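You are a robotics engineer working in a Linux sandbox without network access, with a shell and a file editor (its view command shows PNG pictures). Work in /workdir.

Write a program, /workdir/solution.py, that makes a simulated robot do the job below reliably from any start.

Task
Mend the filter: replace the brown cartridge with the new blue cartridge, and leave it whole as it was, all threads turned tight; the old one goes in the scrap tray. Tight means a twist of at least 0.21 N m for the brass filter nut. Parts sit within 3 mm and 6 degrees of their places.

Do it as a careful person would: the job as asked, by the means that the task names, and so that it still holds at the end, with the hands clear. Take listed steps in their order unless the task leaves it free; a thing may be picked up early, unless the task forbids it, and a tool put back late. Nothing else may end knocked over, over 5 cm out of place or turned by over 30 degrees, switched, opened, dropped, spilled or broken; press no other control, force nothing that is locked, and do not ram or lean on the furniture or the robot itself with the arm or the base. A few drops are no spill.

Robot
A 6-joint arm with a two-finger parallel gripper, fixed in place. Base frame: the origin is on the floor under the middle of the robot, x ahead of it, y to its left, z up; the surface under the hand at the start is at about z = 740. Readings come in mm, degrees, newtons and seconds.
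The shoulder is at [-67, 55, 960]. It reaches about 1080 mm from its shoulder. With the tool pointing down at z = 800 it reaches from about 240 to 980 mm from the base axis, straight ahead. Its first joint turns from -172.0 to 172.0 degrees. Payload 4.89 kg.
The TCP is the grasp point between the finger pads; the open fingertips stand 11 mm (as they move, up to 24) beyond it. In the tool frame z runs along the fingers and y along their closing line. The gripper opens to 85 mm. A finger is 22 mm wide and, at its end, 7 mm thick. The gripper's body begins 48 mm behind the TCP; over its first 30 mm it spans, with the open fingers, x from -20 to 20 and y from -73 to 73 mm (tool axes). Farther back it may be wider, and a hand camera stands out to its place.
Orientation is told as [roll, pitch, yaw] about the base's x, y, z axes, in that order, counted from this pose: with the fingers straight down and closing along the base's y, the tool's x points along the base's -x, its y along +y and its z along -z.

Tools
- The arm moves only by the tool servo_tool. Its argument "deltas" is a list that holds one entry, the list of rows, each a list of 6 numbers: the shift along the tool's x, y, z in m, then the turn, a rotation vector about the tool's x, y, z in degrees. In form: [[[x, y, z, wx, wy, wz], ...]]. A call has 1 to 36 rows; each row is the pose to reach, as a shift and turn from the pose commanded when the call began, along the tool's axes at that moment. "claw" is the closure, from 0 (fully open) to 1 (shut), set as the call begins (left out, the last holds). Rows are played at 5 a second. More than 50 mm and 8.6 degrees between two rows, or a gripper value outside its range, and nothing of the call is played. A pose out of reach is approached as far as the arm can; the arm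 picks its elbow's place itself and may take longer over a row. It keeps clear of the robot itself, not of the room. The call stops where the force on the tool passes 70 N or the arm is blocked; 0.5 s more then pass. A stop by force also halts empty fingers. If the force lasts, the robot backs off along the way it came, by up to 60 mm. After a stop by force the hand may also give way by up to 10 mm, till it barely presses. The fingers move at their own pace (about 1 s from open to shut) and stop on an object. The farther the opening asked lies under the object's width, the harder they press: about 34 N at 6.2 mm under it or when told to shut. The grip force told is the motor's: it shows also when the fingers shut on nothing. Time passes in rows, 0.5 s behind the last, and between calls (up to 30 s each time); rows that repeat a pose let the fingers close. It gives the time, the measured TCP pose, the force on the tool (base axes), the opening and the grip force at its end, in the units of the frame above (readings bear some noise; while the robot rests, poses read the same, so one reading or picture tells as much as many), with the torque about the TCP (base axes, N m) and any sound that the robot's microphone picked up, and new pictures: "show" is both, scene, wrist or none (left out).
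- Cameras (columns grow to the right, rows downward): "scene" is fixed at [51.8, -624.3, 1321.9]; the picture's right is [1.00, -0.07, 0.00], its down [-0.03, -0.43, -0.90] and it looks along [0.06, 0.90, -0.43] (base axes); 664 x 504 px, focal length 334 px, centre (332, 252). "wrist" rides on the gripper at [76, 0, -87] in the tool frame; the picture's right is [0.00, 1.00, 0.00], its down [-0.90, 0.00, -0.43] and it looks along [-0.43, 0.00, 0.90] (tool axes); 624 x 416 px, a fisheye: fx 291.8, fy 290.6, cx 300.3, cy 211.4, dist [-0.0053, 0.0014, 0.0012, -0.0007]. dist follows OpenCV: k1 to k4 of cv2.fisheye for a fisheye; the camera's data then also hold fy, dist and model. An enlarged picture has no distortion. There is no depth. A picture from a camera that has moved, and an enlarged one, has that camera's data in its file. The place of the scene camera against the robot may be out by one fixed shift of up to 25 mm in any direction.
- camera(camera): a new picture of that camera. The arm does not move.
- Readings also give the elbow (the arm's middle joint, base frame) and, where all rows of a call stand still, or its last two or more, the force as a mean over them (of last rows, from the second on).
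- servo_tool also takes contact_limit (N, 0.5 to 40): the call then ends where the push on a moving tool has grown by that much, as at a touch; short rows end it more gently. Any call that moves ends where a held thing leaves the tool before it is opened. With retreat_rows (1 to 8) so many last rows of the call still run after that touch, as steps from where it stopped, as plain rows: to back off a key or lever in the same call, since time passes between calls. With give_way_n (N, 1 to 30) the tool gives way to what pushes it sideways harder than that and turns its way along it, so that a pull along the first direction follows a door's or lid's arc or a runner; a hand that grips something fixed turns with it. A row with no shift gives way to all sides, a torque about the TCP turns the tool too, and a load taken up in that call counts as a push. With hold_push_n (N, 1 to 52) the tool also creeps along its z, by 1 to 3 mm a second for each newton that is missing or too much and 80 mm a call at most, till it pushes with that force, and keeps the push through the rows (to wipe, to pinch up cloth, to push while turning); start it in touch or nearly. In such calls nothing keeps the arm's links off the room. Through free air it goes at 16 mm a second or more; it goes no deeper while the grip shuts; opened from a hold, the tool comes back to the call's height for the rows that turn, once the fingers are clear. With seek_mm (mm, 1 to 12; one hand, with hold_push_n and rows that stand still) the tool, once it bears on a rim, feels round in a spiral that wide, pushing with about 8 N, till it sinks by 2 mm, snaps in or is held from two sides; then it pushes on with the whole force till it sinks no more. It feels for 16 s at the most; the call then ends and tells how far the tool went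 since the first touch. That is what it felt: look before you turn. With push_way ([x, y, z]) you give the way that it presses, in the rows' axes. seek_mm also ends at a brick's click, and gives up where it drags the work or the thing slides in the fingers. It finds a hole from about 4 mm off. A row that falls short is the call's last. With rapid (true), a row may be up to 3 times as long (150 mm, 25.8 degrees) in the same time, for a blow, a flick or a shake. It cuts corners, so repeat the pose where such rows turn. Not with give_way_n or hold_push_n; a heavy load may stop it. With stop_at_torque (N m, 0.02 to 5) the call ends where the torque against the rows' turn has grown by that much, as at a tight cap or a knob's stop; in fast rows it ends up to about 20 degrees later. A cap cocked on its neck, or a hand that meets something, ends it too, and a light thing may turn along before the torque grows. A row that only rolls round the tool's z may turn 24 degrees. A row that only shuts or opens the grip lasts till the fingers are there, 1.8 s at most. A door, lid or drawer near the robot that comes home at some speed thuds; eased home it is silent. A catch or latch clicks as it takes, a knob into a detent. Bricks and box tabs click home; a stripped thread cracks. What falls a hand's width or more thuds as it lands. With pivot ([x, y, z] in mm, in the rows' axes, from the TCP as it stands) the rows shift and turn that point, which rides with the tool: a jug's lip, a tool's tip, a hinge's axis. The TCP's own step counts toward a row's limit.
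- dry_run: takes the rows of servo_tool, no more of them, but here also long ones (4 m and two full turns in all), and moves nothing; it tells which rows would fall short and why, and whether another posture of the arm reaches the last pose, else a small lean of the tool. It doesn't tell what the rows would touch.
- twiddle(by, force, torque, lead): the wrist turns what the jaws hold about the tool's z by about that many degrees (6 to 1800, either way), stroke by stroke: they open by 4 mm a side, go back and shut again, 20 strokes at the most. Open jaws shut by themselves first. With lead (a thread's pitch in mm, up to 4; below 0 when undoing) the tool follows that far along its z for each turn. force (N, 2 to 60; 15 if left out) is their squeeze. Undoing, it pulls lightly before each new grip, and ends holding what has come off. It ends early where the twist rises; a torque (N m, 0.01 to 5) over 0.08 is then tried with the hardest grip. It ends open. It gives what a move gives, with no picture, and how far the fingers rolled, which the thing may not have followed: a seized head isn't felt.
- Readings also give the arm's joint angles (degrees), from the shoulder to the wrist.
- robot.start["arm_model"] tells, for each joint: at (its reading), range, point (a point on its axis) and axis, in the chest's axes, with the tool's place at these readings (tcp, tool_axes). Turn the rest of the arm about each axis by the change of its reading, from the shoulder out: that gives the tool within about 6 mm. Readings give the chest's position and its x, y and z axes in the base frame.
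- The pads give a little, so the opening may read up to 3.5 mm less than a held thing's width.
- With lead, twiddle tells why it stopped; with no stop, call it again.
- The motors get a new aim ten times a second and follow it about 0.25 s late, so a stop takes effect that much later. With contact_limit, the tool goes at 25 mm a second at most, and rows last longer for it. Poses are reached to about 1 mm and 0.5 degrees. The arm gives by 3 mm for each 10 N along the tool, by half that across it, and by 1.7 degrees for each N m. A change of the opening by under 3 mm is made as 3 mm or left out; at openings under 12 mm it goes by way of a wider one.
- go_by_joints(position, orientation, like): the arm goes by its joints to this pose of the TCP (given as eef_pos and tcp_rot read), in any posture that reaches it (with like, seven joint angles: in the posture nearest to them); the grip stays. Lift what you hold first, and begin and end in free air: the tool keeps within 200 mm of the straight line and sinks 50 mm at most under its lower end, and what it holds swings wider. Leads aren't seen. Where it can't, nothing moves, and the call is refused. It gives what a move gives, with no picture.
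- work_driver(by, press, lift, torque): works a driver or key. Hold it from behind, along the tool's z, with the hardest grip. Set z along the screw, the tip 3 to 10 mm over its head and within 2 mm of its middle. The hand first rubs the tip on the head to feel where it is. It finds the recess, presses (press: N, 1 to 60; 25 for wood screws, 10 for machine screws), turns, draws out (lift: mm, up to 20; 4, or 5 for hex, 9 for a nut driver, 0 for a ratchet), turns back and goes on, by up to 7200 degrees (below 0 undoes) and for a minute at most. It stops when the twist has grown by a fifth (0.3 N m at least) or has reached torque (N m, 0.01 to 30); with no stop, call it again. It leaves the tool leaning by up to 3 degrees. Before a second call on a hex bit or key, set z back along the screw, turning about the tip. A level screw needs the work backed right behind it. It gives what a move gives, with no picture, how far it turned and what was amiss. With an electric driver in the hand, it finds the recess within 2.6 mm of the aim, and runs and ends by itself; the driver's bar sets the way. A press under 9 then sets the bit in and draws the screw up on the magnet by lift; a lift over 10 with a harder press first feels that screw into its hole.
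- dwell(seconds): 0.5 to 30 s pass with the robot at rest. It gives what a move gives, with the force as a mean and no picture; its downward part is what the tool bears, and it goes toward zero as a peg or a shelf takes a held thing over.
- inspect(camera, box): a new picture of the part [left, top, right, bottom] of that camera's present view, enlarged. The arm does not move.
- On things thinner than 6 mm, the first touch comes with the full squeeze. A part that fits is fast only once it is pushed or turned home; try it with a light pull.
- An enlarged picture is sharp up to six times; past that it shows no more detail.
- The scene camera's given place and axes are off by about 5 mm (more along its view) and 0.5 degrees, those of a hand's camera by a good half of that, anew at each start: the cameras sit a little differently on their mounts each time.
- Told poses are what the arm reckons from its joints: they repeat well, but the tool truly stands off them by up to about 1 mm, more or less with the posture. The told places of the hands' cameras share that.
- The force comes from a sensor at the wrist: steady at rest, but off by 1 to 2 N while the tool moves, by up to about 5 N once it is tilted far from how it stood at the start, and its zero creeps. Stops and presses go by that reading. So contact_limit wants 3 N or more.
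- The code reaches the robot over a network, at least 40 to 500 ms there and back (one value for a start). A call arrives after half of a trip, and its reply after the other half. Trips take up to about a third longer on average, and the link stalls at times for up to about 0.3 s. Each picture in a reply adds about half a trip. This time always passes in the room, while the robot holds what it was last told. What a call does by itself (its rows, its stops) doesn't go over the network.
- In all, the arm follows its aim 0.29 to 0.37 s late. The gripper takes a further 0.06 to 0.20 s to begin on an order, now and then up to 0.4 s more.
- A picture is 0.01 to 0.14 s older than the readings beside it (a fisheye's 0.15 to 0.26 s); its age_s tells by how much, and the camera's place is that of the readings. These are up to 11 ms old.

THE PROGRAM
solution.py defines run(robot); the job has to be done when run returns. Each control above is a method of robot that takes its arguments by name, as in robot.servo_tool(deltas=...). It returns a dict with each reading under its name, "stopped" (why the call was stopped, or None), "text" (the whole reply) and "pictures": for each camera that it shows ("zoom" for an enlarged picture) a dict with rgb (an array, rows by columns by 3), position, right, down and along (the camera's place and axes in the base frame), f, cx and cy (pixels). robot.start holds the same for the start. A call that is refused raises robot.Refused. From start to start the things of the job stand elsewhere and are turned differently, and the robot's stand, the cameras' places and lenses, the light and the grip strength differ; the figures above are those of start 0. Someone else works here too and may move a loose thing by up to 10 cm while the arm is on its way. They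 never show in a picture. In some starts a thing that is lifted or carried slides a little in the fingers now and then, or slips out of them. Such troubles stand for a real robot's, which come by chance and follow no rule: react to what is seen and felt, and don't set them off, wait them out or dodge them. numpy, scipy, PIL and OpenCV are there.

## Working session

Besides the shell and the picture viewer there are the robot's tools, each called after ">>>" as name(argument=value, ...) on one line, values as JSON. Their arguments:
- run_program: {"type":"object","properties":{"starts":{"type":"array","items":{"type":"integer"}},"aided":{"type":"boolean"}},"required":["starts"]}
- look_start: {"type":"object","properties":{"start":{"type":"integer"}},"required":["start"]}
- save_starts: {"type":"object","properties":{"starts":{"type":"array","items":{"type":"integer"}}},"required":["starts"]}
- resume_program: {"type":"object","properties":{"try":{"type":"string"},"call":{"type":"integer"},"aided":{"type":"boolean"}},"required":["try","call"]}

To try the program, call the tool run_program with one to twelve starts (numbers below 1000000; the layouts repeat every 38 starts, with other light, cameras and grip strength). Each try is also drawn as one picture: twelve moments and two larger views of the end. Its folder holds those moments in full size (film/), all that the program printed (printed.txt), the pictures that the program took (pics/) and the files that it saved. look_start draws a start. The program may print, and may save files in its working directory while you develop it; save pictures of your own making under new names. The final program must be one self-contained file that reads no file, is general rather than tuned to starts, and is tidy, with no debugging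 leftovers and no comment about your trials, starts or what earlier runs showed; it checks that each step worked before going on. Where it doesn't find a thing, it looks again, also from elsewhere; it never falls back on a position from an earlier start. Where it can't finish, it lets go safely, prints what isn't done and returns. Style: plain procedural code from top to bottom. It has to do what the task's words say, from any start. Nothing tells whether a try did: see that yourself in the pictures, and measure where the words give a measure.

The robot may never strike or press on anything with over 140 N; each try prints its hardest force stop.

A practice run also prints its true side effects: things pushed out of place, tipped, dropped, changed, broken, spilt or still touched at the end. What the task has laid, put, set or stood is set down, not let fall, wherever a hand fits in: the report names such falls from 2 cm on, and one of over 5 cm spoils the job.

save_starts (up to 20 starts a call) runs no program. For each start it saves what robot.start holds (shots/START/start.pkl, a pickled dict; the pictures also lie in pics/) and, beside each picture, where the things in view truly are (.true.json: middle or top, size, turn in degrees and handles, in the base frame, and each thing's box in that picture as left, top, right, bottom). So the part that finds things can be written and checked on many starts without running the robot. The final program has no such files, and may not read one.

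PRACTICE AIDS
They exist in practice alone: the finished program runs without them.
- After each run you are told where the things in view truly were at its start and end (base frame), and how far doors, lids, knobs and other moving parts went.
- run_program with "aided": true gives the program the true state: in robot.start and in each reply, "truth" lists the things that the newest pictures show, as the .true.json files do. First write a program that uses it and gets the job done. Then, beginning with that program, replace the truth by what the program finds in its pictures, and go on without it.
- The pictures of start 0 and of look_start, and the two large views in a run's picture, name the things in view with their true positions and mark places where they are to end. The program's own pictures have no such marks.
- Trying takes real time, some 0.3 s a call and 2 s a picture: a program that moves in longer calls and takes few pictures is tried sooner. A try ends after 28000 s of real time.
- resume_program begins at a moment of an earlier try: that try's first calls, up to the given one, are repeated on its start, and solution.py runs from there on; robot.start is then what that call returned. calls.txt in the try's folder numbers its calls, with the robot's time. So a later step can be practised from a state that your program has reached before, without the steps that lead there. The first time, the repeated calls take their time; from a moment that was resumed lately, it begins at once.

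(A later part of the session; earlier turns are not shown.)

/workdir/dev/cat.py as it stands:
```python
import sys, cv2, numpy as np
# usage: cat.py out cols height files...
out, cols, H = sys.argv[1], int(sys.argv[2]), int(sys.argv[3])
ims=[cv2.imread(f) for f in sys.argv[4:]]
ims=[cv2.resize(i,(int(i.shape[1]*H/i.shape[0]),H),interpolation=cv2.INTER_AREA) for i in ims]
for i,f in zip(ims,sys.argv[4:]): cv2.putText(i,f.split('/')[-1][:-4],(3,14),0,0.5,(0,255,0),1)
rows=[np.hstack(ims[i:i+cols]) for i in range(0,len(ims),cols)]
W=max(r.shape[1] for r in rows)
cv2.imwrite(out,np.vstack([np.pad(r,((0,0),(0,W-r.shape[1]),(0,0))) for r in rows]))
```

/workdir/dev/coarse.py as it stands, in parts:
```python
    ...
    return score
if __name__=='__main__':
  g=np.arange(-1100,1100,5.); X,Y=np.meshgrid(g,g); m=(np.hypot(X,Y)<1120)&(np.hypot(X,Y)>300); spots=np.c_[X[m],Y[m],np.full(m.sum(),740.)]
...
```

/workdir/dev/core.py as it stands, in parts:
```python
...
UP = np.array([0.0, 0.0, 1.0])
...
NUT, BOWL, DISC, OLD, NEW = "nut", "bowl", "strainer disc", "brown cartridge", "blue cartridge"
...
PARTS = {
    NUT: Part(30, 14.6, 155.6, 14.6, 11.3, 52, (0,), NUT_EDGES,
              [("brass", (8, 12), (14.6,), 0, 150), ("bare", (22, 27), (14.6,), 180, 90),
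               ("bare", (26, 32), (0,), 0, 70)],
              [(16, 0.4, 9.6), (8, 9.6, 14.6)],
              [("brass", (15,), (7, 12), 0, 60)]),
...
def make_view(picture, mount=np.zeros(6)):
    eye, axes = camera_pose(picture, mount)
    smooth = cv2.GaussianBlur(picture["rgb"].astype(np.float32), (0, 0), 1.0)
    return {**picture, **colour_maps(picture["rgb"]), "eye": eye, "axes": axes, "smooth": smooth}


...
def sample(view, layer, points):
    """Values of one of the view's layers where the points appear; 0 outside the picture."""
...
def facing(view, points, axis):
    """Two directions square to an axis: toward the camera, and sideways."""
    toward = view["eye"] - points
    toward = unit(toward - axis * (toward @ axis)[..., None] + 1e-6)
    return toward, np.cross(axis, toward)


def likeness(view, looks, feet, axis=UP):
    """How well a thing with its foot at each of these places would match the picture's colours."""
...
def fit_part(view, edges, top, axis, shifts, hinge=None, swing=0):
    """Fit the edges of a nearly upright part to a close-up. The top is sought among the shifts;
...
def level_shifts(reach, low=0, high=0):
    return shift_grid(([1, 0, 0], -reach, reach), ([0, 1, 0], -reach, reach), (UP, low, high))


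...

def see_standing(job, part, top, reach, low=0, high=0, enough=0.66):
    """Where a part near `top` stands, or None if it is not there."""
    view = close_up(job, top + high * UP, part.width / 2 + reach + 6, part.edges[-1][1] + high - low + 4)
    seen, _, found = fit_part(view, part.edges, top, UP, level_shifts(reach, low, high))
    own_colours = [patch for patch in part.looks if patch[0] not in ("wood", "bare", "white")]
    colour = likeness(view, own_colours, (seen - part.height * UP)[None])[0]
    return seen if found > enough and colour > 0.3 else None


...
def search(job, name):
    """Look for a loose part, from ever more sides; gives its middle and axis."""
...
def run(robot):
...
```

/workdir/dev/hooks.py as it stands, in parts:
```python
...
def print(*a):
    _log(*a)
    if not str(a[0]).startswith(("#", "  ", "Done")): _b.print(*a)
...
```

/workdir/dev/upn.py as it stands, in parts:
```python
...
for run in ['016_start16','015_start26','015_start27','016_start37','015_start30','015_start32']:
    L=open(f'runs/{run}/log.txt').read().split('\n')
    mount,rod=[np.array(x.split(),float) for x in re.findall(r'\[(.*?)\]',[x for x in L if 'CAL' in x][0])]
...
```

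>>> run_program(starts=[100,101,102,103,104,105,106,107,108,109,110,111], aided=false)

```text
start 100: the program ran to its end; ended at 765 s after 516 calls; force stops 0; side effects: none; picture: runs/019_start100/film.png
truly, at the start (base frame, mm): blue cartridge middle [670.0, 0.0, 777.0], turned 92.0 degrees; strainer disc middle [785.0, 50.0, 867.0], turned -90.0 degrees; clear filter bowl middle [785.0, 50.0, 828.0], turned -90.0 degrees; brass filter nut middle [785.0, 50.0, 888.0], turned -90.0 degrees; brown cartridge middle [785.0, 50.0, 822.0], turned -90.0 degrees; scrap top [785.0, -300.0, 744.0], turned -90.0 degrees
truly, at the end (base frame, mm): blue cartridge middle [785.0, 50.0, 822.0], turned 98.0 degrees; strainer disc middle [785.0, 50.0, 867.0], turned -79.0 degrees; clear filter bowl middle [785.0, 50.0, 828.0], turned 93.0 degrees; brass filter nut middle [785.0, 50.0, 888.0], turned 161.0 degrees; brown cartridge middle [785.0, -301.0, 781.0], turned -115.0 degrees; scrap top [785.0, -300.0, 744.0], turned -90.0 degrees; leaflet middle [1016.0, 33.0, 873.0], turned -80.0 degrees; scrap tray middle [785.0, -300.0, 752.0], turned -90.0 degrees
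Done: take off the nut.
Done: take off the bowl.
Done: take off the strainer disc.
Done: put the brown cartridge in the scrap tray.
Done: fit the blue cartridge.
Done: refit the strainer disc.
Trying again: the bowl slipped out of the fingers.
The bowl has fallen over.
The bowl has fallen over.
Trying again: the bowl slipped out of the fingers.
Done: refit the bowl.
The nut is down and took 0.38 N m.
Done: screw the nut tight.
The filter is mended.

start 101: the program ran to its end; ended at 614 s after 361 calls; force stops 0; side effects: none; picture: runs/019_start101/film.png
truly, at the start (base frame, mm): blue cartridge middle [458.0, -485.0, 777.0], turned 32.0 degrees; strainer disc middle [626.0, -484.0, 867.0], turned -135.0 degrees; clear filter bowl middle [626.0, -484.0, 828.0], turned -135.0 degrees; brass filter nut middle [626.0, -484.0, 888.0], turned -135.0 degrees; brown cartridge middle [626.0, -484.0, 822.0], turned -135.0 degrees; scrap top [378.0, -732.0, 744.0], turned -135.0 degrees
truly, at the end (base frame, mm): blue cartridge middle [625.0, -484.0, 822.0], turned 46.0 degrees; clear filter bowl middle [626.0, -484.0, 828.0], turned -157.0 degrees; brass filter nut middle [626.0, -484.0, 888.0], turned 108.0 degrees; brown cartridge middle [378.0, -735.0, 781.0], turned -160.0 degrees; scrap top [378.0, -732.0, 744.0], turned -135.0 degrees; leaflet middle [947.0, -490.0, 873.0], turned -145.0 degrees; scrap tray middle [378.0, -732.0, 752.0], turned -135.0 degrees
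Done: take off the nut.
Done: take off the bowl.
Done: take off the strainer disc.
Done: put the brown cartridge in the scrap tray.
Done: fit the blue cartridge.
Done: refit the strainer disc.
Done: refit the bowl.
The nut is down and took 0.35 N m.
Done: screw the nut tight.
The filter is mended.

start 102: the program ran to its end; ended at 569 s after 375 calls; force stops 0; side effects: none; picture: runs/019_start102/film.png
truly, at the start (base frame, mm): blue cartridge middle [600.0, 348.0, 777.0], turned 13.0 degrees; strainer disc middle [520.0, 520.0, 867.0], turned -45.0 degrees; clear filter bowl middle [520.0, 520.0, 828.0], turned -45.0 degrees; brass filter nut middle [520.0, 520.0, 888.0], turned -45.0 degrees; brown cartridge middle [520.0, 520.0, 822.0], turned -45.0 degrees; scrap top [767.0, 272.0, 744.0], turned -45.0 degrees
truly, at the end (base frame, mm): blue cartridge middle [520.0, 519.0, 822.0], turned 29.0 degrees; clear filter bowl middle [519.0, 519.0, 828.0], turned -40.0 degrees; brass filter nut middle [520.0, 520.0, 888.0], turned -160.0 degrees; brown cartridge middle [769.0, 272.0, 781.0], turned -67.0 degrees; scrap top [767.0, 272.0, 744.0], turned -45.0 degrees; leaflet middle [604.0, 737.0, 873.0], turned -49.0 degrees; scrap tray middle [767.0, 272.0, 752.0], turned -45.0 degrees
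Done: take off the nut.
Done: take off the bowl.
Done: take off the strainer disc.
Done: put the brown cartridge in the scrap tray.
Done: fit the blue cartridge.
Done: refit the strainer disc.
Trying again: the bowl slipped out of the fingers.
Done: refit the bowl.
The nut is down and took 0.33 N m.
Done: screw the nut tight.
The filter is mended.

start 103: the program ran to its end; ended at 681 s after 337 calls; force stops 0; side effects: none; picture: runs/019_start103/film.png
truly, at the start (base frame, mm): blue cartridge middle [822.0, 566.0, 777.0], turned -70.0 degrees; strainer disc middle [626.0, 626.0, 867.0], turned -45.0 degrees; clear filter bowl middle [626.0, 626.0, 828.0], turned -45.0 degrees; brass filter nut middle [626.0, 626.0, 888.0], turned -45.0 degrees; brown cartridge middle [626.0, 626.0, 822.0], turned -45.0 degrees; scrap top [798.0, 385.0, 744.0], turned 95.0 degrees
truly, at the end (base frame, mm): blue cartridge middle [625.0, 626.0, 822.0], turned -60.0 degrees; clear filter bowl middle [626.0, 625.0, 828.0], turned -36.0 degrees; brass filter nut middle [626.0, 626.0, 888.0], turned -162.0 degrees; brown cartridge middle [796.0, 384.0, 781.0], turned -65.0 degrees; scrap top [798.0, 385.0, 744.0], turned 95.0 degrees; leaflet middle [692.0, 905.0, 873.0], turned -65.0 degrees; scrap tray middle [798.0, 385.0, 752.0], turned 95.0 degrees
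Done: take off the nut.
Done: take off the bowl.
Done: take off the strainer disc.
Done: put the brown cartridge in the scrap tray.
Done: fit the blue cartridge.
Done: refit the strainer disc.
Done: refit the bowl.
The nut is down and took 0.32 N m.
Done: screw the nut tight.
The filter is mended.

start 104: the program ran to its end; ended at 745 s after 376 calls; force stops 0; side effects: none; picture: runs/019_start104/film.png
truly, at the start (base frame, mm): blue cartridge middle [514.0, 413.0, 777.0], turned -67.0 degrees; strainer disc middle [555.0, 626.0, 867.0], turned -45.0 degrees; clear filter bowl middle [555.0, 626.0, 828.0], turned -45.0 degrees; brass filter nut middle [555.0, 626.0, 888.0], turned -45.0 degrees; brown cartridge middle [555.0, 626.0, 822.0], turned -45.0 degrees; scrap top [727.0, 479.0, 744.0], turned -3.0 degrees
truly, at the end (base frame, mm): blue cartridge middle [554.0, 625.0, 822.0], turned -60.0 degrees; clear filter bowl middle [555.0, 625.0, 828.0], turned -65.0 degrees; brass filter nut middle [555.0, 626.0, 888.0], turned -157.0 degrees; brown cartridge middle [728.0, 480.0, 781.0], turned -61.0 degrees; scrap top [727.0, 479.0, 744.0], turned -3.0 degrees; leaflet middle [580.0, 860.0, 873.0], turned -46.0 degrees; scrap tray middle [727.0, 479.0, 752.0], turned -3.0 degrees
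Done: take off the nut.
Done: take off the bowl.
Trying again: the strainer disc slipped out of the fingers.
Done: take off the strainer disc.
Done: put the brown cartridge in the scrap tray.
Done: fit the blue cartridge.
Done: refit the strainer disc.
Done: refit the bowl.
The nut is down and took 0.38 N m.
Done: screw the nut tight.
The filter is mended.

start 105: the program ran to its end; ended at 543 s after 335 calls; force stops 0; side effects: none; picture: runs/019_start105/film.png
truly, at the start (base frame, mm): blue cartridge middle [750.0, 559.0, 777.0], turned -2.0 degrees; strainer disc middle [626.0, 626.0, 867.0], turned -45.0 degrees; clear filter bowl middle [626.0, 626.0, 828.0], turned -45.0 degrees; brass filter nut middle [626.0, 626.0, 888.0], turned -45.0 degrees; brown cartridge middle [626.0, 626.0, 822.0], turned -45.0 degrees; scrap top [767.0, 361.0, 744.0], turned 46.0 degrees
truly, at the end (base frame, mm): blue cartridge middle [626.0, 626.0, 822.0], turned 6.0 degrees; strainer disc middle [626.0, 625.0, 867.0], turned -33.0 degrees; clear filter bowl middle [626.0, 626.0, 828.0], turned -57.0 degrees; brass filter nut middle [626.0, 626.0, 888.0], turned -144.0 degrees; brown cartridge middle [768.0, 360.0, 781.0], turned -66.0 degrees; scrap top [767.0, 361.0, 744.0], turned 46.0 degrees; leaflet middle [806.0, 789.0, 873.0], turned -46.0 degrees; scrap tray middle [767.0, 361.0, 752.0], turned 46.0 degrees
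Done: take off the nut.
Done: take off the bowl.
Done: take off the strainer disc.
Done: put the brown cartridge in the scrap tray.
Done: fit the blue cartridge.
Done: refit the strainer disc.
Done: refit the bowl.
The nut is down and took 0.31 N m.
Done: screw the nut tight.
The filter is mended.

start 106: the program ran to its end; ended at 586 s after 341 calls; force stops 0; side effects: none; picture: runs/019_start106/film.png
truly, at the start (base frame, mm): blue cartridge middle [627.0, -162.0, 777.0], turned 170.0 degrees; strainer disc middle [835.0, 50.0, 867.0], turned -90.0 degrees; clear filter bowl middle [835.0, 50.0, 828.0], turned -90.0 degrees; brass filter nut middle [835.0, 50.0, 888.0], turned -90.0 degrees; brown cartridge middle [835.0, 50.0, 822.0], turned -90.0 degrees; scrap top [835.0, -300.0, 744.0], turned -90.0 degrees
truly, at the end (base frame, mm): blue cartridge middle [834.0, 51.0, 822.0], turned -169.0 degrees; strainer disc middle [835.0, 50.0, 867.0], turned -112.0 degrees; clear filter bowl middle [835.0, 51.0, 828.0], turned -102.0 degrees; brass filter nut middle [835.0, 50.0, 888.0], turned 170.0 degrees; brown cartridge middle [836.0, -300.0, 781.0], turned -114.0 degrees; scrap top [835.0, -300.0, 744.0], turned -90.0 degrees; leaflet middle [1034.0, 40.0, 873.0], turned -99.0 degrees; scrap tray middle [835.0, -300.0, 752.0], turned -90.0 degrees
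Done: take off the nut.
Done: take off the bowl.
Done: take off the strainer disc.
Done: put the brown cartridge in the scrap tray.
Done: fit the blue cartridge.
Done: refit the strainer disc.
Done: refit the bowl.
The nut is down and took 0.40 N m.
Done: screw the nut tight.
The filter is mended.

start 107: the program ran to its end; ended at 769 s after 542 calls; force stops 0; side effects: none; picture: runs/019_start107/film.png
truly, at the start (base frame, mm): blue cartridge middle [480.0, 467.0, 777.0], turned 123.0 degrees; strainer disc middle [484.0, 696.0, 867.0], turned -45.0 degrees; clear filter bowl middle [484.0, 696.0, 828.0], turned -45.0 degrees; brown cartridge middle [484.0, 696.0, 822.0], turned -45.0 degrees; scrap top [732.0, 449.0, 744.0], turned -45.0 degrees
truly, at the end (base frame, mm): blue cartridge middle [484.0, 696.0, 822.0], turned 133.0 degrees; clear filter bowl middle [484.0, 696.0, 828.0], turned -102.0 degrees; brass filter nut middle [484.0, 696.0, 888.0], turned -158.0 degrees; brown cartridge middle [733.0, 448.0, 781.0], turned -76.0 degrees; scrap top [732.0, 449.0, 744.0], turned -45.0 degrees; leaflet middle [589.0, 1020.0, 873.0], turned -47.0 degrees; scrap tray middle [732.0, 449.0, 752.0], turned -45.0 degrees
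Done: take off the nut.
Trying again: the bowl slipped out of the fingers.
The bowl has fallen over.
The bowl has fallen over.
Done: take off the bowl.
Done: take off the strainer disc.
Done: put the brown cartridge in the scrap tray.
Done: fit the blue cartridge.
Done: refit the strainer disc.
Done: refit the bowl.
The nut is down and took 0.33 N m.
Done: screw the nut tight.
The filter is mended.

start 108: the program ran to its end; ended at 689 s after 455 calls; force stops 0; side effects: none; picture: runs/019_start108/film.png
truly, at the start (base frame, mm): blue cartridge middle [660.0, 693.0, 777.0], turned -63.0 degrees; strainer disc middle [484.0, 696.0, 867.0], turned -45.0 degrees; clear filter bowl middle [484.0, 696.0, 828.0], turned -45.0 degrees; brass filter nut middle [484.0, 696.0, 888.0], turned -45.0 degrees; brown cartridge middle [484.0, 696.0, 822.0], turned -45.0 degrees; scrap top [732.0, 449.0, 744.0], turned -45.0 degrees
truly, at the end (base frame, mm): blue cartridge middle [565.0, 401.0, 777.0], turned 22.0 degrees; strainer disc middle [280.0, 515.0, 748.0], turned -45.0 degrees; clear filter bowl middle [450.0, 530.0, 792.0], turned -44.0 degrees; brass filter nut middle [315.0, 686.0, 747.0], turned -130.0 degrees; brown cartridge middle [734.0, 449.0, 781.0], turned -70.0 degrees; scrap top [733.0, 449.0, 744.0], turned -45.0 degrees; scrap tray middle [733.0, 449.0, 752.0], turned -45.0 degrees
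Done: take off the nut.
Done: take off the bowl.
Done: take off the strainer disc.
Done: put the brown cartridge in the scrap tray.
Trying again: the blue cartridge slipped out of the fingers.
The blue cartridge has fallen over.
Trying again: the blue cartridge slipped out of the fingers.
The blue cartridge has fallen over.
The blue cartridge has fallen over.
The blue cartridge has fallen over.
The blue cartridge has fallen over.
Stopped: the blue cartridge was not found within reach. Not done: fit the blue cartridge; refit the strainer disc; refit the bowl; screw the nut tight.

start 109: the program ran to its end; ended at 598 s after 359 calls; force stops 0; side effects: none; picture: runs/019_start109/film.png
truly, at the start (base frame, mm): blue cartridge middle [174.0, 587.0, 777.0], turned -146.0 degrees; strainer disc middle [50.0, 785.0, 867.0], turned 0.0 degrees; clear filter bowl middle [50.0, 785.0, 828.0], turned 0.0 degrees; brass filter nut middle [50.0, 785.0, 888.0], turned 0.0 degrees; brown cartridge middle [50.0, 785.0, 822.0], turned 0.0 degrees; scrap top [400.0, 785.0, 744.0], turned 0.0 degrees
truly, at the end (base frame, mm): blue cartridge middle [51.0, 786.0, 822.0], turned -132.0 degrees; clear filter bowl middle [50.0, 785.0, 828.0], turned -15.0 degrees; brass filter nut middle [50.0, 785.0, 888.0], turned -116.0 degrees; brown cartridge middle [401.0, 782.0, 781.0], turned -23.0 degrees; scrap top [400.0, 785.0, 744.0], turned 0.0 degrees; leaflet middle [-15.0, 1016.0, 873.0], turned -18.0 degrees; scrap tray middle [400.0, 785.0, 752.0], turned 0.0 degrees
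Done: take off the nut.
Done: take off the bowl.
Done: take off the strainer disc.
Done: put the brown cartridge in the scrap tray.
Done: fit the blue cartridge.
Done: refit the strainer disc.
Done: refit the bowl.
The nut is down and took 0.33 N m.
Done: screw the nut tight.
The filter is mended.

start 110: the program ran to its end; ended at 609 s after 342 calls; force stops 0; side effects: none; picture: runs/019_start110/film.png
truly, at the start (base frame, mm): blue cartridge middle [645.0, 339.0, 777.0], turned -174.0 degrees; strainer disc middle [520.0, 520.0, 867.0], turned -45.0 degrees; clear filter bowl middle [520.0, 520.0, 828.0], turned -45.0 degrees; brass filter nut middle [520.0, 520.0, 888.0], turned -45.0 degrees; brown cartridge middle [520.0, 520.0, 822.0], turned -45.0 degrees; scrap top [767.0, 272.0, 744.0], turned -45.0 degrees
truly, at the end (base frame, mm): blue cartridge middle [521.0, 520.0, 822.0], turned -170.0 degrees; strainer disc middle [520.0, 519.0, 867.0], turned -63.0 degrees; clear filter bowl middle [520.0, 519.0, 828.0], turned -28.0 degrees; brass filter nut middle [520.0, 520.0, 888.0], turned -155.0 degrees; brown cartridge middle [768.0, 272.0, 781.0], turned -72.0 degrees; scrap top [767.0, 272.0, 744.0], turned -45.0 degrees; leaflet middle [631.0, 696.0, 873.0], turned -28.0 degrees; scrap tray middle [767.0, 272.0, 752.0], turned -45.0 degrees
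Done: take off the nut.
Done: take off the bowl.
Done: take off the strainer disc.
Done: put the brown cartridge in the scrap tray.
Done: fit the blue cartridge.
Done: refit the strainer disc.
Done: refit the bowl.
The nut is down and took 0.35 N m.
Done: screw the nut tight.
The filter is mended.

start 111: the program ran to its end; ended at 700 s after 412 calls; force stops 0; side effects: none; picture: runs/019_start111/film.png
truly, at the start (base frame, mm): blue cartridge middle [355.0, 526.0, 777.0], turned 103.0 degrees; strainer disc middle [414.0, 626.0, 867.0], turned -45.0 degrees; clear filter bowl middle [414.0, 626.0, 828.0], turned -45.0 degrees; brass filter nut middle [414.0, 626.0, 888.0], turned -45.0 degrees; brown cartridge middle [414.0, 626.0, 822.0], turned -45.0 degrees; scrap top [544.0, 367.0, 744.0], turned -33.0 degrees
truly, at the end (base frame, mm): blue cartridge middle [413.0, 626.0, 822.0], turned 105.0 degrees; clear filter bowl middle [413.0, 626.0, 828.0], turned -28.0 degrees; brass filter nut middle [414.0, 626.0, 888.0], turned -167.0 degrees; brown cartridge middle [544.0, 366.0, 781.0], turned -81.0 degrees; scrap top [544.0, 367.0, 744.0], turned -33.0 degrees; leaflet middle [603.0, 791.0, 873.0], turned -30.0 degrees; scrap tray middle [544.0, 367.0, 752.0], turned -33.0 degrees
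Done: take off the nut.
Trying again: the bowl slipped out of the fingers.
Done: take off the bowl.
Done: take off the strainer disc.
Trying again: the brown cartridge slipped out of the fingers.
Done: put the brown cartridge in the scrap tray.
Done: fit the blue cartridge.
Done: refit the strainer disc.
Done: refit the bowl.
The nut is down and took 0.32 N m.
Done: screw the nut tight.
The filter is mended.
```

View /workdir/runs/019_start108/film.png

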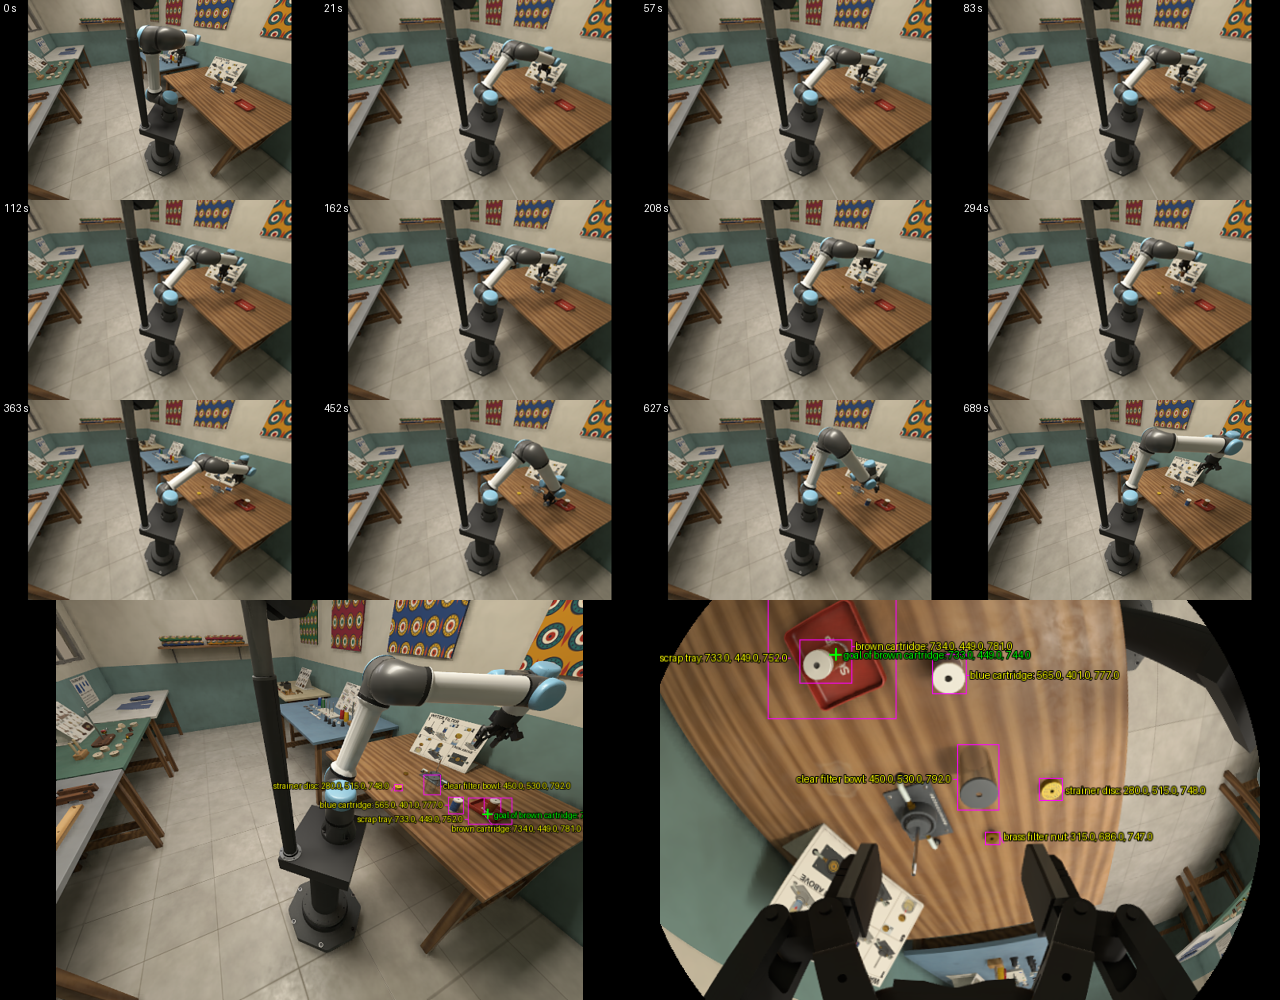

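```bash
cd /workdir/runs/019_start108 && ls . && ls pics | grep png | tail -70 | tr '\n' ' '; echo; wc -l calls.txt; sed -n 195,460p calls.txt | cut -c1-110 | grep -n -i "camera\|inspect" | head -80
```

```text
calls.txt
film
film.png
pics
printed.txt
solution.py
000_scene.png 000_wrist.png 004_wrist.png 008_zoom.png 012_zoom.png 015_zoom.png 019_zoom.png 023_zoom.png 040_zoom.png 107_zoom.png 110_wrist.png 112_zoom.png 122_zoom.png 130_zoom.png 137_zoom.png 140_wrist.png 142_zoom.png 151_zoom.png 159_zoom.png 168_zoom.png 171_wrist.png 173_zoom.png 182_zoom.png 190_zoom.png 197_zoom.png 201_wrist.png 203_zoom.png 212_zoom.png 213_wrist.png 219_wrist.png 226_zoom.png 232_wrist.png 236_wrist.png 243_zoom.png 244_zoom.png 250_zoom.png 261_wrist.png 265_wrist.png 266_zoom.png 288_wrist.png 292_wrist.png 293_zoom.png 325_wrist.png 329_wrist.png 330_zoom.png 358_wrist.png 362_wrist.png 366_wrist.png 372_zoom.png 379_wrist.png 385_zoom.png 386_zoom.png 416_wrist.png 420_wrist.png 421_zoom.png 446_wrist.png 450_wrist.png 456_zoom.png 462_wrist.png 468_zoom.png 475_wrist.png 479_wrist.png 483_wrist.png 487_wrist.png 491_wrist.png 495_wrist.png 503_wrist.png 
455 calls.txt
2:196 337.1 s camera
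6:200 340.9 s camera
12:206 349.3 s inspect
13:207 349.8 s inspect
19:213 358.8 s inspect
29:223 370.0 s camera
33:227 372.6 s camera
34:228 373.1 s inspect
54:248 409.0 s camera
58:252 411.6 s camera
59:253 412.0 s inspect
89:283 462.3 s camera
93:287 465.0 s camera
94:288 465.4 s inspect
120:314 509.5 s camera
124:318 512.5 s camera
128:322 516.1 s camera
134:328 524.7 s inspect
140:334 530.6 s camera
146:340 539.4 s inspect
147:341 539.9 s inspect
176:370 585.7 s camera
180:374 588.4 s camera
181:375 588.8 s inspect
204:398 629.1 s camera
208:402 632.0 s camera
214:408 640.1 s inspect
220:414 646.1 s camera
226:420 654.6 s inspect
232:426 660.8 s camera
236:430 665.0 s camera
240:434 668.7 s camera
244:438 674.6 s camera
248:442 679.1 s camera
252:446 683.7 s camera
260:454 686.2 s camera
```

```bash
cd /workdir && P=runs/019_start108/pics; python3 dev/cat.py /tmp/a.png 4 300 $P/261_wrist.png $P/266_zoom.png $P/288_wrist.png $P/293_zoom.png $P/325_wrist.png $P/330_zoom.png $P/358_wrist.png $P/372_zoom.png $P/385_zoom.png $P/386_zoom.png $P/416_wrist.png $P/421_zoom.png $P/446_wrist.png $P/456_zoom.png $P/462_wrist.png $P/468_zoom.png; cat dev/hooks.py | head -120
```

```text
# ================= development logging (not part of the final program)
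import sys as _sys, time as _time
np.set_printoptions(precision=2, suppress=True, linewidth=220)
_T = {}
import builtins as _b
_LOG = []
def _log(*a):
    line = " ".join(str(x) for x in a); _LOG.append(line)
    with open("log.txt", "a") as f: f.write(line + "\n")
def print(*a):
    _log(*a)
    if not str(a[0]).startswith(("#", "  ", "Done")): _b.print(*a)
_J = []
def _truth(r):
    for t in r.get("truth", []) or []:
        if "centre" in t: _T[t["name"]] = t
_NAMES = {NUT: "brass filter nut", BOWL: "clear filter bowl", DISC: "strainer disc", OLD: OLD, NEW: NEW}
def _who(n=2, k=3):
    f = _sys._getframe(n); out = []
    while f and len(out) < k:
        if not f.f_code.co_name.startswith(("_", "<")) and f.f_code.co_name not in ("move","play"): out.append(f.f_code.co_name)
        f = f.f_back
    return "<".join(out)
class _Bot:
    def __init__(s, r): s.r = r; s.start = r.start; s.Refused = r.Refused; s.n = 0; _truth(r.start)
    def __getattr__(s, name):
        f = getattr(s.r, name)
        def _call(**kw):
            r = f(**kw); s.n += 1; _truth(r)
            if name == "servo_tool":
                extra = [l for l in r["text"].split("\n") if l.split(":")[0] not in ("time","eef_pos","tcp_rot","wrist_force","wrist_torque","finger_gap","grasp_force","joint angles","elbow","chest position","chest axes","mean force","joints allow a turn about the tool's z of")]
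                extra = [l.replace("the force on the tool changed by as much as was asked; the commanded pose now lies on the row's line, as far along as the tool got","touch")[:200] for l in extra]
                print(f"#{s.n} {r['time']} {_who()} p{r['eef_pos']} r{r['tcp_rot']} F{r.get('mean force', r['wrist_force'])} Tz{r['wrist_torque'][2]} g{r['finger_gap']}/{r['grasp_force']}", *extra)
            elif name == "dry_run" and "would fall short" in r: print(f"#{s.n} dry", r["text"][:120])
            elif name in ("camera", "inspect"): print(f"#{s.n} pic {_who()}")
            return r
        return _call
_fit = fit_part
def fit_part(view, edges, top, axis, shifts, *a):
    t0 = _time.process_time(); r = _fit(view, edges, top, axis, shifts, *a)
    best = min(_T.values(), key=lambda t: np.linalg.norm(np.array(t["centre"]) + [0, 0, t["size"][2] / 2] - r[0]), default=None)
    tr = f"true {best['name'][:9]} {best['centre']} tilt {best['tilt']} yaw {best['yaw']}" if best else ""
    print(f"   FIT {_who(1,4)} top {r[0]} d {r[0]-top} swing {np.degrees(np.arccos(min(1,r[1]@axis))):.2f} found {r[2]:.2f} cpu {_time.process_time()-t0:.1f} {tr}")
    return r
_bs = best_spot
def best_spot(job, view, looks, middle, reach):
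    r = _bs(job, view, looks, middle, reach); print(f"   SPOT {looks[0][0]}/{looks[0][1]} {r[0]} {r[1]:.2f}"); return r
_ls = lying_spots
def lying_spots(job, view, part, middle, reach):
    r = _ls(job, view, part, middle, reach); print("   LYING", [(s.round().tolist(), round(float(c), 2)) for s, c in r]); return r
_cg = check_guess
def check_guess(job, name, spot, standing):
    print("   GUESS", name, spot, standing); r = _cg(job, name, spot, standing); t = _T.get(_NAMES[name], {})
    print("   GUESSED", r, "true", t.get("centre"), t.get("tilt"), t.get("yaw")); return r
_ff = fit_fallen
def fit_fallen(view, part, *a):
    r = _ff(view, part, *a); print(f"   FALLEN mid {r[0] - part.height / 2 * r[1]} axis {r[1]} found {r[2]:.2f}"); return r
_su = shows_underside
def shows_underside(job, top):
    view = close_up(job, top, 22, 0)
    inner, outer = (sample(view, "smooth", circle(top, radius)).mean(1) + 5 for radius in (5.3, 6.4))
    v = np.mean(abs(np.log(inner / outer))); print(f"   UNDER {v:.3f}"); return v > 0.06
_mf = measure_filter
def measure_filter(job):
    _mf(job); print("   CAL mount", job.mount, "rod", job.rod, "heading", job.heading, "board pts", len(job.obstacles))
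_run = run
def run(robot):
    _run(_Bot(robot))
```

View /tmp/a.png

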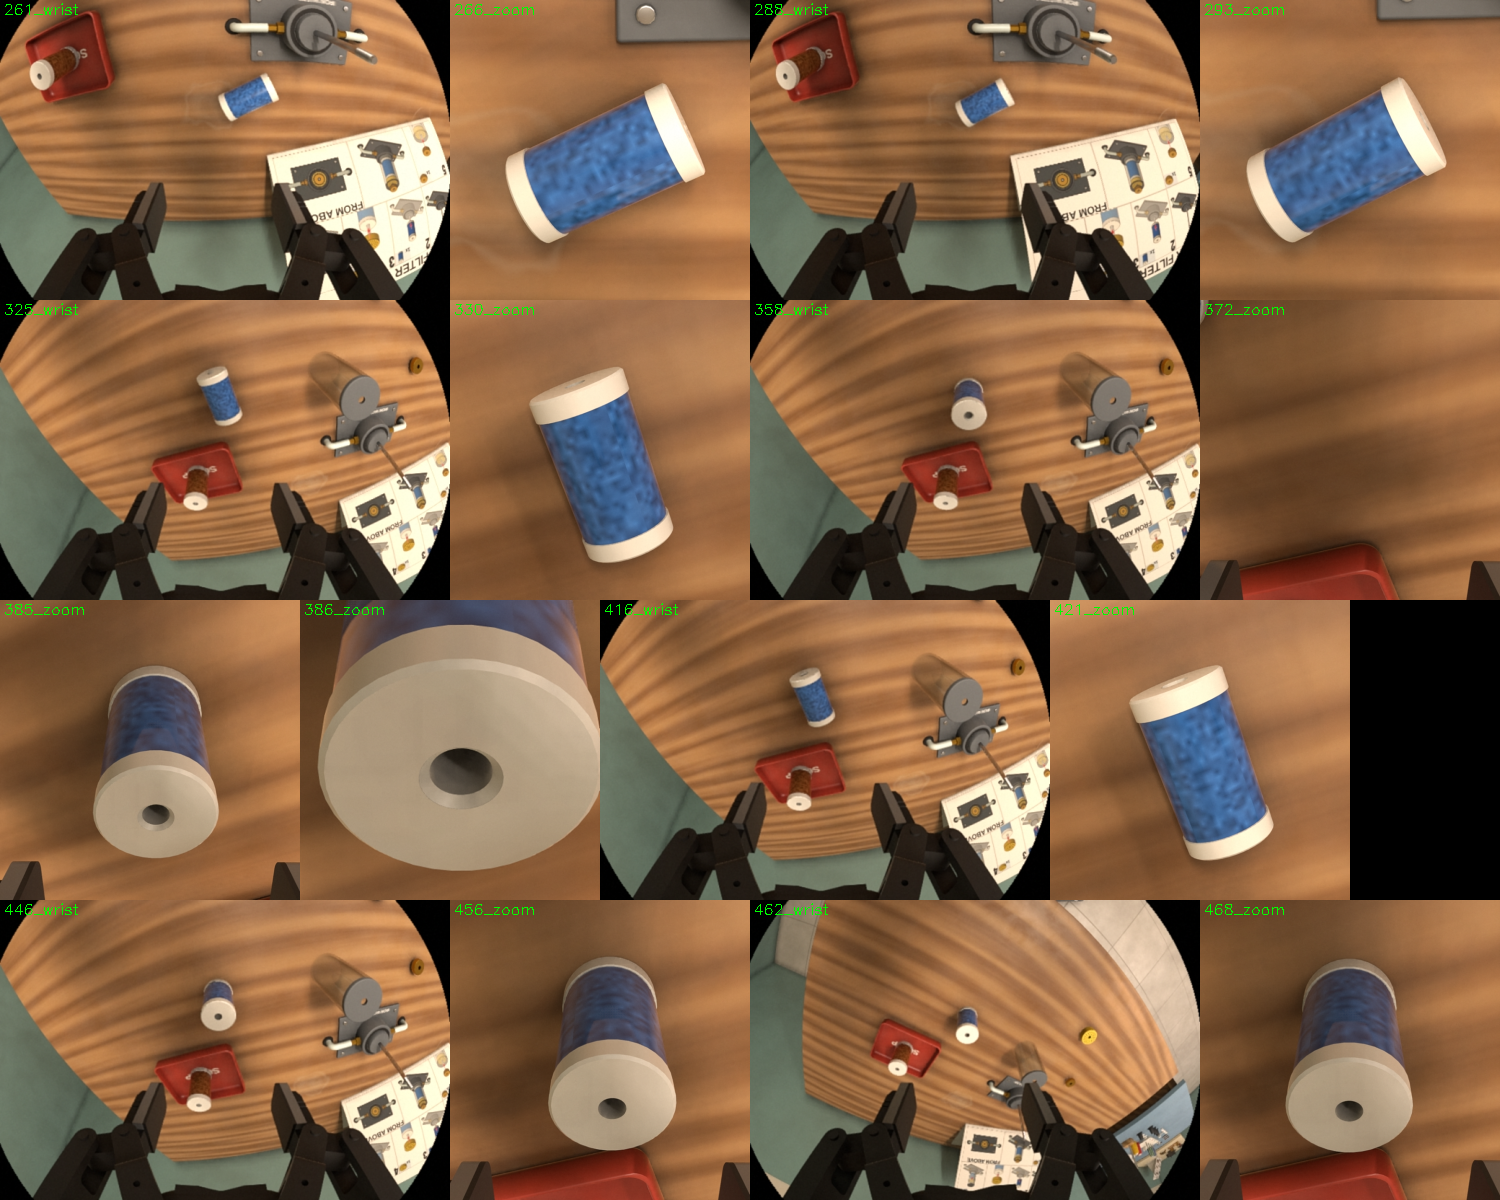

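```bash
cd /workdir && cat > /tmp/chk.py <<'EOF'
import sys,json,numpy as np,cv2
sys.path.insert(0,'dev')
from core import *
from PIL import Image
def load(p):
    d=json.load(open(p+'.json')); d['rgb']=np.array(Image.open(p+'.png').convert('RGB')); return d
P='runs/019_start108/pics/'
for n,top in (('456_zoom',[565,401,815]),('468_zoom',[565,401,815]),('385_zoom',None)):
    pic=load(P+n); v=make_view(pic); part=PARTS[NEW]
    if top is None: continue
    top=np.array(top,float)
    seen,_,found=fit_part(v,part.edges,top,UP,level_shifts(12,-1,8))
    own=[p for p in part.looks if p[0] not in ("wood","bare","white")]
    print(n,seen.round(1),found,likeness(v,own,(seen-part.height*UP)[None]))
    for h in (20,35,50):
        t,s=facing(v,seen,UP); pt=seen-75*UP+h*UP+20*t
        c=sample(v,'smooth',pt[None])[0]; l=np.log(c+4); print(h,c,'red',l[0]-l[1],'yellow',l[1]-l[2],'warm',l[0]-l[2], sample(v,'blue',pt[None]))
EOF
python3 /tmp/chk.py
```

```text
456_zoom [565.3 402.7 817.5] 1.0 [0.24578312]
20 [57.01715  54.505386 67.923485] red 0.042036057 yellow -0.20648384 warm -0.16444778 [0.]
35 [49.759052 52.313663 68.1535  ] red -0.046425104 yellow -0.24785852 warm -0.29428363 [0.3772542]
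50 [49.43508  60.143513 82.1543  ] red -0.18265533 yellow -0.29501724 warm -0.47767258 [1.]
468_zoom [565.4 402.6 817.6] 1.0 [0.27397788]
20 [53.470566 54.15292  68.60791 ] red -0.01180315 yellow -0.22199774 warm -0.23380089 [0.10642372]
35 [46.97907  50.504044 67.43589 ] red -0.06685972 yellow -0.27052546 warm -0.33738518 [0.55259645]
50 [47.9153   59.931717 81.61501 ] red -0.20820189 yellow -0.29204512 warm -0.500247 [1.]
```

```bash
cd /workdir && cat > dev/colstats.py <<'EOF'
import sys,json,re,glob,os,numpy as np,collections,pickle
sys.path.insert(0,'dev')
from core import *
from PIL import Image
from multiprocessing import Pool
def load(p):
    d=json.load(open(p+'.json')); d['rgb']=np.array(Image.open(p+'.png').convert('RGB')); return d
NM={'brass fil':NUT,'clear fil':BOWL,'strainer ':DISC,'brown car':OLD,'blue cart':NEW}
def vec(s): return np.array([float(x) for x in s.replace(',',' ').split()])
def one(d):
    out=[]; mount=None; n=None
    if not os.path.exists(d+'/log.txt'): return out
    for l in open(d+'/log.txt'):
        m=re.search(r'CAL mount \[(.*?)\]',l)
        if m: mount=vec(m[1])
        m=re.match(r'#(\d+) pic',l)
        if m: n=int(m[1])
        m=re.search(r'FIT (\S+) top \[(.*?)\].*found (\S+).*true (.{9}) \[(.*?)\] tilt (\S+)',l)
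        if m and 'see_standing' in m[1] and mount is not None and m[4] in NM:
            name=NM[m[4]]; top=vec(m[2]); c=vec(m[5]); part=PARTS[name]
            p=f'{d}/pics/{n:03d}_zoom'
            if not os.path.exists(p+'.png') or np.linalg.norm(c+part.height/2*UP-top)>4 or float(m[3])<0.66: continue
            v=make_view(load(p),mount)
            sc={}
            for o,pp in PARTS.items():
                own=[q for q in pp.looks if q[0] not in ("wood","bare","white")]
                sc[o]=float(likeness(v,own,(top-pp.height*UP)[None])[0])
            out.append((name,float(m[3]),sc,p,m[1]))
    return out
if __name__=='__main__':
    ds=sorted(d for d in glob.glob('runs/01[0-8]_*'))
    with Pool(8) as P: R=sum(P.map(one,ds),[])
    pickle.dump(R,open('/tmp/col.pkl','wb'))
    for name in PARTS:
        r=sorted([x for x in R if x[0]==name],key=lambda x:x[2][name])
        a=np.array([x[2][name] for x in r]); f=np.array([x[1] for x in r])
        print(name,len(a),'colour pct',np.percentile(a,[0,1,5,25,50]).round(2),'found pct',np.percentile(f,[0,1,5,25,50]).round(2))
        print('   others max',{o:round(max(x[2][o] for x in r),2) for o in PARTS if o!=name})
        for x in r[:4]: print('   ',round(x[2][name],2),x[1],x[3],x[4])
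EOF
nproc; time python3 dev/colstats.py
```

```text
2
nut 34 colour pct [0. 0. 0. 0. 0.] found pct [0.95 0.95 0.96 0.98 0.99]
   others max {'bowl': 0.69, 'strainer disc': 0.56, 'brown cartridge': 0.7, 'blue cartridge': 0.22}
    0.0 0.99 runs/015_start26/pics/539_zoom fit_part<see_standing<hover_over<locate
    0.0 1.0 runs/015_start28/pics/337_zoom fit_part<see_standing<grasp<bring
    0.0 1.0 runs/016_start16/pics/1168_zoom fit_part<see_standing<screw_on<bring
    0.0 0.98 runs/016_start30/pics/812_zoom fit_part<see_standing<hover_over<locate
bowl 31 colour pct [0. 0. 0. 0. 0.] found pct [0.82 0.83 0.85 0.88 0.92]
   others max {'nut': 0.57, 'strainer disc': 0.52, 'brown cartridge': 0.55, 'blue cartridge': 0.0}
    0.0 0.98 runs/014_start16/pics/104_zoom fit_part<see_standing<grasp<bring
    0.0 0.9 runs/015_start25/pics/544_zoom fit_part<see_standing<thread_on<bring
    0.0 1.0 runs/015_start26/pics/483_zoom fit_part<see_standing<hover_over<check_guess
    0.0 0.85 runs/015_start30/pics/199_zoom fit_part<see_standing<hover_over<locate
strainer disc 41 colour pct [0. 0. 0. 0. 0.] found pct [0.87 0.88 0.9  0.92 1.  ]
   others max {'nut': 0.0, 'bowl': 1.0, 'brown cartridge': 0.56, 'blue cartridge': 0.0}
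    0.0 0.9 runs/013_start2/pics/113_zoom fit_part<see_standing<hover_over<locate
    0.0 1.0 runs/014_start24/pics/127_zoom fit_part<see_standing<stand_down<park
    0.0 0.87 runs/015_start0/pics/414_zoom fit_part<see_standing<thread_on<bring
    0.0 1.0 runs/015_start25/pics/246_zoom fit_part<see_standing<stand_down<park
brown cartridge 13 colour pct [0. 0. 0. 0. 0.] found pct [0.91 0.91 0.92 0.93 0.94]
   others max {'nut': 0.86, 'bowl': 0.26, 'strainer disc': 1.0, 'blue cartridge': 0.0}
    0.0 0.94 runs/013_start6/pics/138_zoom fit_part<see_standing<hover_over<locate
    0.0 0.91 runs/014_start17/pics/128_zoom fit_part<see_standing<hover_over<locate
    0.0 0.94 runs/014_start20/pics/133_zoom fit_part<see_standing<hover_over<locate
    0.0 0.99 runs/015_start30/pics/272_zoom fit_part<see_standing<stand_down<discard
blue cartridge 18 colour pct [0. 0. 0. 0. 0.] found pct [0.92 0.92 0.94 0.99 1.  ]
   others max {'nut': 0.0, 'bowl': 0.01, 'strainer disc': 0.0, 'brown cartridge': 0.98}
    0.0 1.0 runs/013_start15/pics/176_zoom fit_part<see_standing<hover_over<locate
    0.0 1.0 runs/013_start2/pics/167_zoom fit_part<see_standing<hover_over<locate
    0.0 1.0 runs/013_start2/pics/174_zoom fit_part<see_standing<hover_over<locate
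    0.0 0.99 runs/013_start2/pics/188_zoom fit_part<see_standing<hover_over<locate
real	0m6.570s
user	0m9.245s
sys	0m1.659s
```

```bash
cd /workdir && python3 - <<'EOF'
p='dev/colstats.py'; s=open(p).read()
s=s.replace("    for l in open(d+'/log.txt'):","    pics=sorted((f[:-4] for f in glob.glob(d+'/pics/*.png') if '/000_' not in f),key=lambda f:int(os.path.basename(f).split('_')[0])); n=-1\n    if len(pics)!=len(re.findall(r'#\\d+ pic',open(d+'/log.txt').read())): return out\n    for l in open(d+'/log.txt'):")
s=s.replace("if m: n=int(m[1])","if m: n+=1").replace("p=f'{d}/pics/{n:03d}_zoom'","p=pics[n]").replace("Pool(8)","Pool(2)")
open(p,'w').write(s)
EOF
time python3 dev/colstats.py
```

```text
nut 349 colour pct [1. 1. 1. 1. 1.] found pct [0.93 0.94 0.95 0.98 1.  ]
   others max {'bowl': 0.46, 'strainer disc': 0.71, 'brown cartridge': 1.0, 'blue cartridge': 0.0}
    1.0 1.0 runs/017_start40/pics/454_zoom fit_part<see_standing<check_guess<check_guess
    1.0 1.0 runs/017_start40/pics/435_zoom fit_part<see_standing<check_guess<check_guess
    1.0 0.99 runs/013_start10/pics/026_zoom fit_part<see_standing<hover_over<locate
    1.0 0.94 runs/013_start12/pics/026_zoom fit_part<see_standing<hover_over<locate
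bowl 268 colour pct [0.   0.82 0.99 1.   1.  ] found pct [0.7  0.81 0.82 0.88 0.99]
   others max {'nut': 0.57, 'strainer disc': 0.38, 'brown cartridge': 0.99, 'blue cartridge': 0.37}
    0.0 0.9 runs/016_start17/pics/544_zoom fit_part<see_standing<check_guess<check_guess
    0.0 0.87 runs/016_start34/pics/557_zoom fit_part<see_standing<check_guess<check_guess
    0.6 0.7 runs/013_start14/pics/114_zoom fit_part<see_standing<hover_over<locate
    0.93 1.0 runs/018_start51/pics/435_zoom fit_part<see_standing<grasp<bring
strainer disc 253 colour pct [0.95 0.97 1.   1.   1.  ] found pct [0.87 0.89 0.9  0.92 0.99]
   others max {'nut': 0.99, 'bowl': 0.28, 'brown cartridge': 1.0, 'blue cartridge': 0.67}
    0.95 0.91 runs/015_start32/pics/497_zoom fit_part<see_standing<thread_on<bring
    0.95 0.88 runs/018_start55/pics/400_zoom fit_part<see_standing<thread_on<bring
    0.97 1.0 runs/017_start48/pics/260_zoom fit_part<see_standing<hover_over<check_guess
    0.97 0.94 runs/015_start25/pics/562_zoom fit_part<see_standing<thread_on<bring
brown cartridge 131 colour pct [0.43 0.65 0.73 0.85 0.99] found pct [0.84 0.84 0.9  0.93 0.94]
   others max {'nut': 0.0, 'bowl': 0.69, 'strainer disc': 0.0, 'blue cartridge': 0.0}
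    0.43 0.92 runs/017_start42/pics/183_zoom fit_part<see_standing<hover_over<check_guess
    0.63 0.94 runs/016_start37/pics/393_zoom fit_part<see_standing<hover_over<locate
    0.69 0.94 runs/018_start52/pics/204_zoom fit_part<see_standing<hover_over<check_guess
    0.7 0.91 runs/014_start24/pics/163_zoom fit_part<see_standing<hover_over<locate
blue cartridge 171 colour pct [0.05 0.07 0.26 0.71 0.82] found pct [0.84 0.89 0.92 0.98 0.99]
   others max {'nut': 0.0, 'bowl': 0.73, 'strainer disc': 0.0, 'brown cartridge': 0.0}
    0.05 1.0 runs/013_start6/pics/202_zoom fit_part<see_standing<hover_over<locate
    0.06 1.0 runs/013_start6/pics/210_zoom fit_part<see_standing<hover_over<locate
    0.08 0.99 runs/013_start2/pics/231_zoom fit_part<see_standing<hover_over<locate
    0.09 0.99 runs/013_start2/pics/223_zoom fit_part<see_standing<hover_over<locate
real	1m15.243s
user	1m12.953s
sys	0m4.730s
```

```bash
cd /workdir && python3 - <<'EOF'
import pickle,subprocess
R=pickle.load(open('/tmp/col.pkl','rb')); n='blue cartridge'
r=sorted([x for x in R if x[0]==n],key=lambda x:x[2][n])
for x in r[:26]: print(round(x[2][n],2),x[1],x[3],x[4][22:])
b=sorted([x for x in R if x[0]=='brown cartridge'],key=lambda x:x[2]['brown cartridge'])
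subprocess.run(['python3','dev/cat.py','/tmp/a.png','6','240']+[x[3]+'.png' for x in r[:20:2]]+[x[3]+'.png' for x in b[:2]])
EOF
```

```text
0.05 1.0 runs/013_start6/pics/202_zoom hover_over<locate
0.06 1.0 runs/013_start6/pics/210_zoom hover_over<locate
0.08 0.99 runs/013_start2/pics/231_zoom hover_over<locate
0.09 0.99 runs/013_start2/pics/223_zoom hover_over<locate
0.15 0.99 runs/013_start2/pics/215_zoom hover_over<locate
0.18 1.0 runs/013_start2/pics/200_zoom hover_over<locate
0.2 1.0 runs/013_start2/pics/208_zoom hover_over<locate
0.23 1.0 runs/013_start15/pics/201_zoom hover_over<locate
0.25 1.0 runs/013_start15/pics/208_zoom hover_over<locate
0.27 1.0 runs/013_start15/pics/231_zoom hover_over<locate
0.28 1.0 runs/013_start15/pics/224_zoom hover_over<locate
0.29 1.0 runs/013_start15/pics/216_zoom hover_over<locate
0.35 1.0 runs/017_start42/pics/219_zoom hover_over<check_guess
0.47 1.0 runs/016_start16/pics/252_zoom hover_over<check_guess
0.48 1.0 runs/016_start34/pics/424_zoom hover_over<check_guess
0.5 1.0 runs/016_start34/pics/431_zoom grasp<bring
0.51 1.0 runs/018_start52/pics/242_zoom hover_over<check_guess
0.53 1.0 runs/017_start48/pics/225_zoom hover_over<check_guess
0.55 0.99 runs/013_start10/pics/205_zoom hover_over<locate
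0.56 1.0 runs/016_start35/pics/431_zoom hover_over<check_guess
0.56 0.93 runs/016_start34/pics/446_zoom thread_on<bring
0.57 1.0 runs/017_start44/pics/220_zoom grasp<bring
0.59 0.98 runs/017_start42/pics/223_zoom grasp<bring
0.63 0.92 runs/017_start44/pics/237_zoom thread_on<bring
0.63 1.0 runs/017_start44/pics/216_zoom hover_over<check_guess
0.63 1.0 runs/016_start35/pics/451_zoom hover_over<check_guess
```

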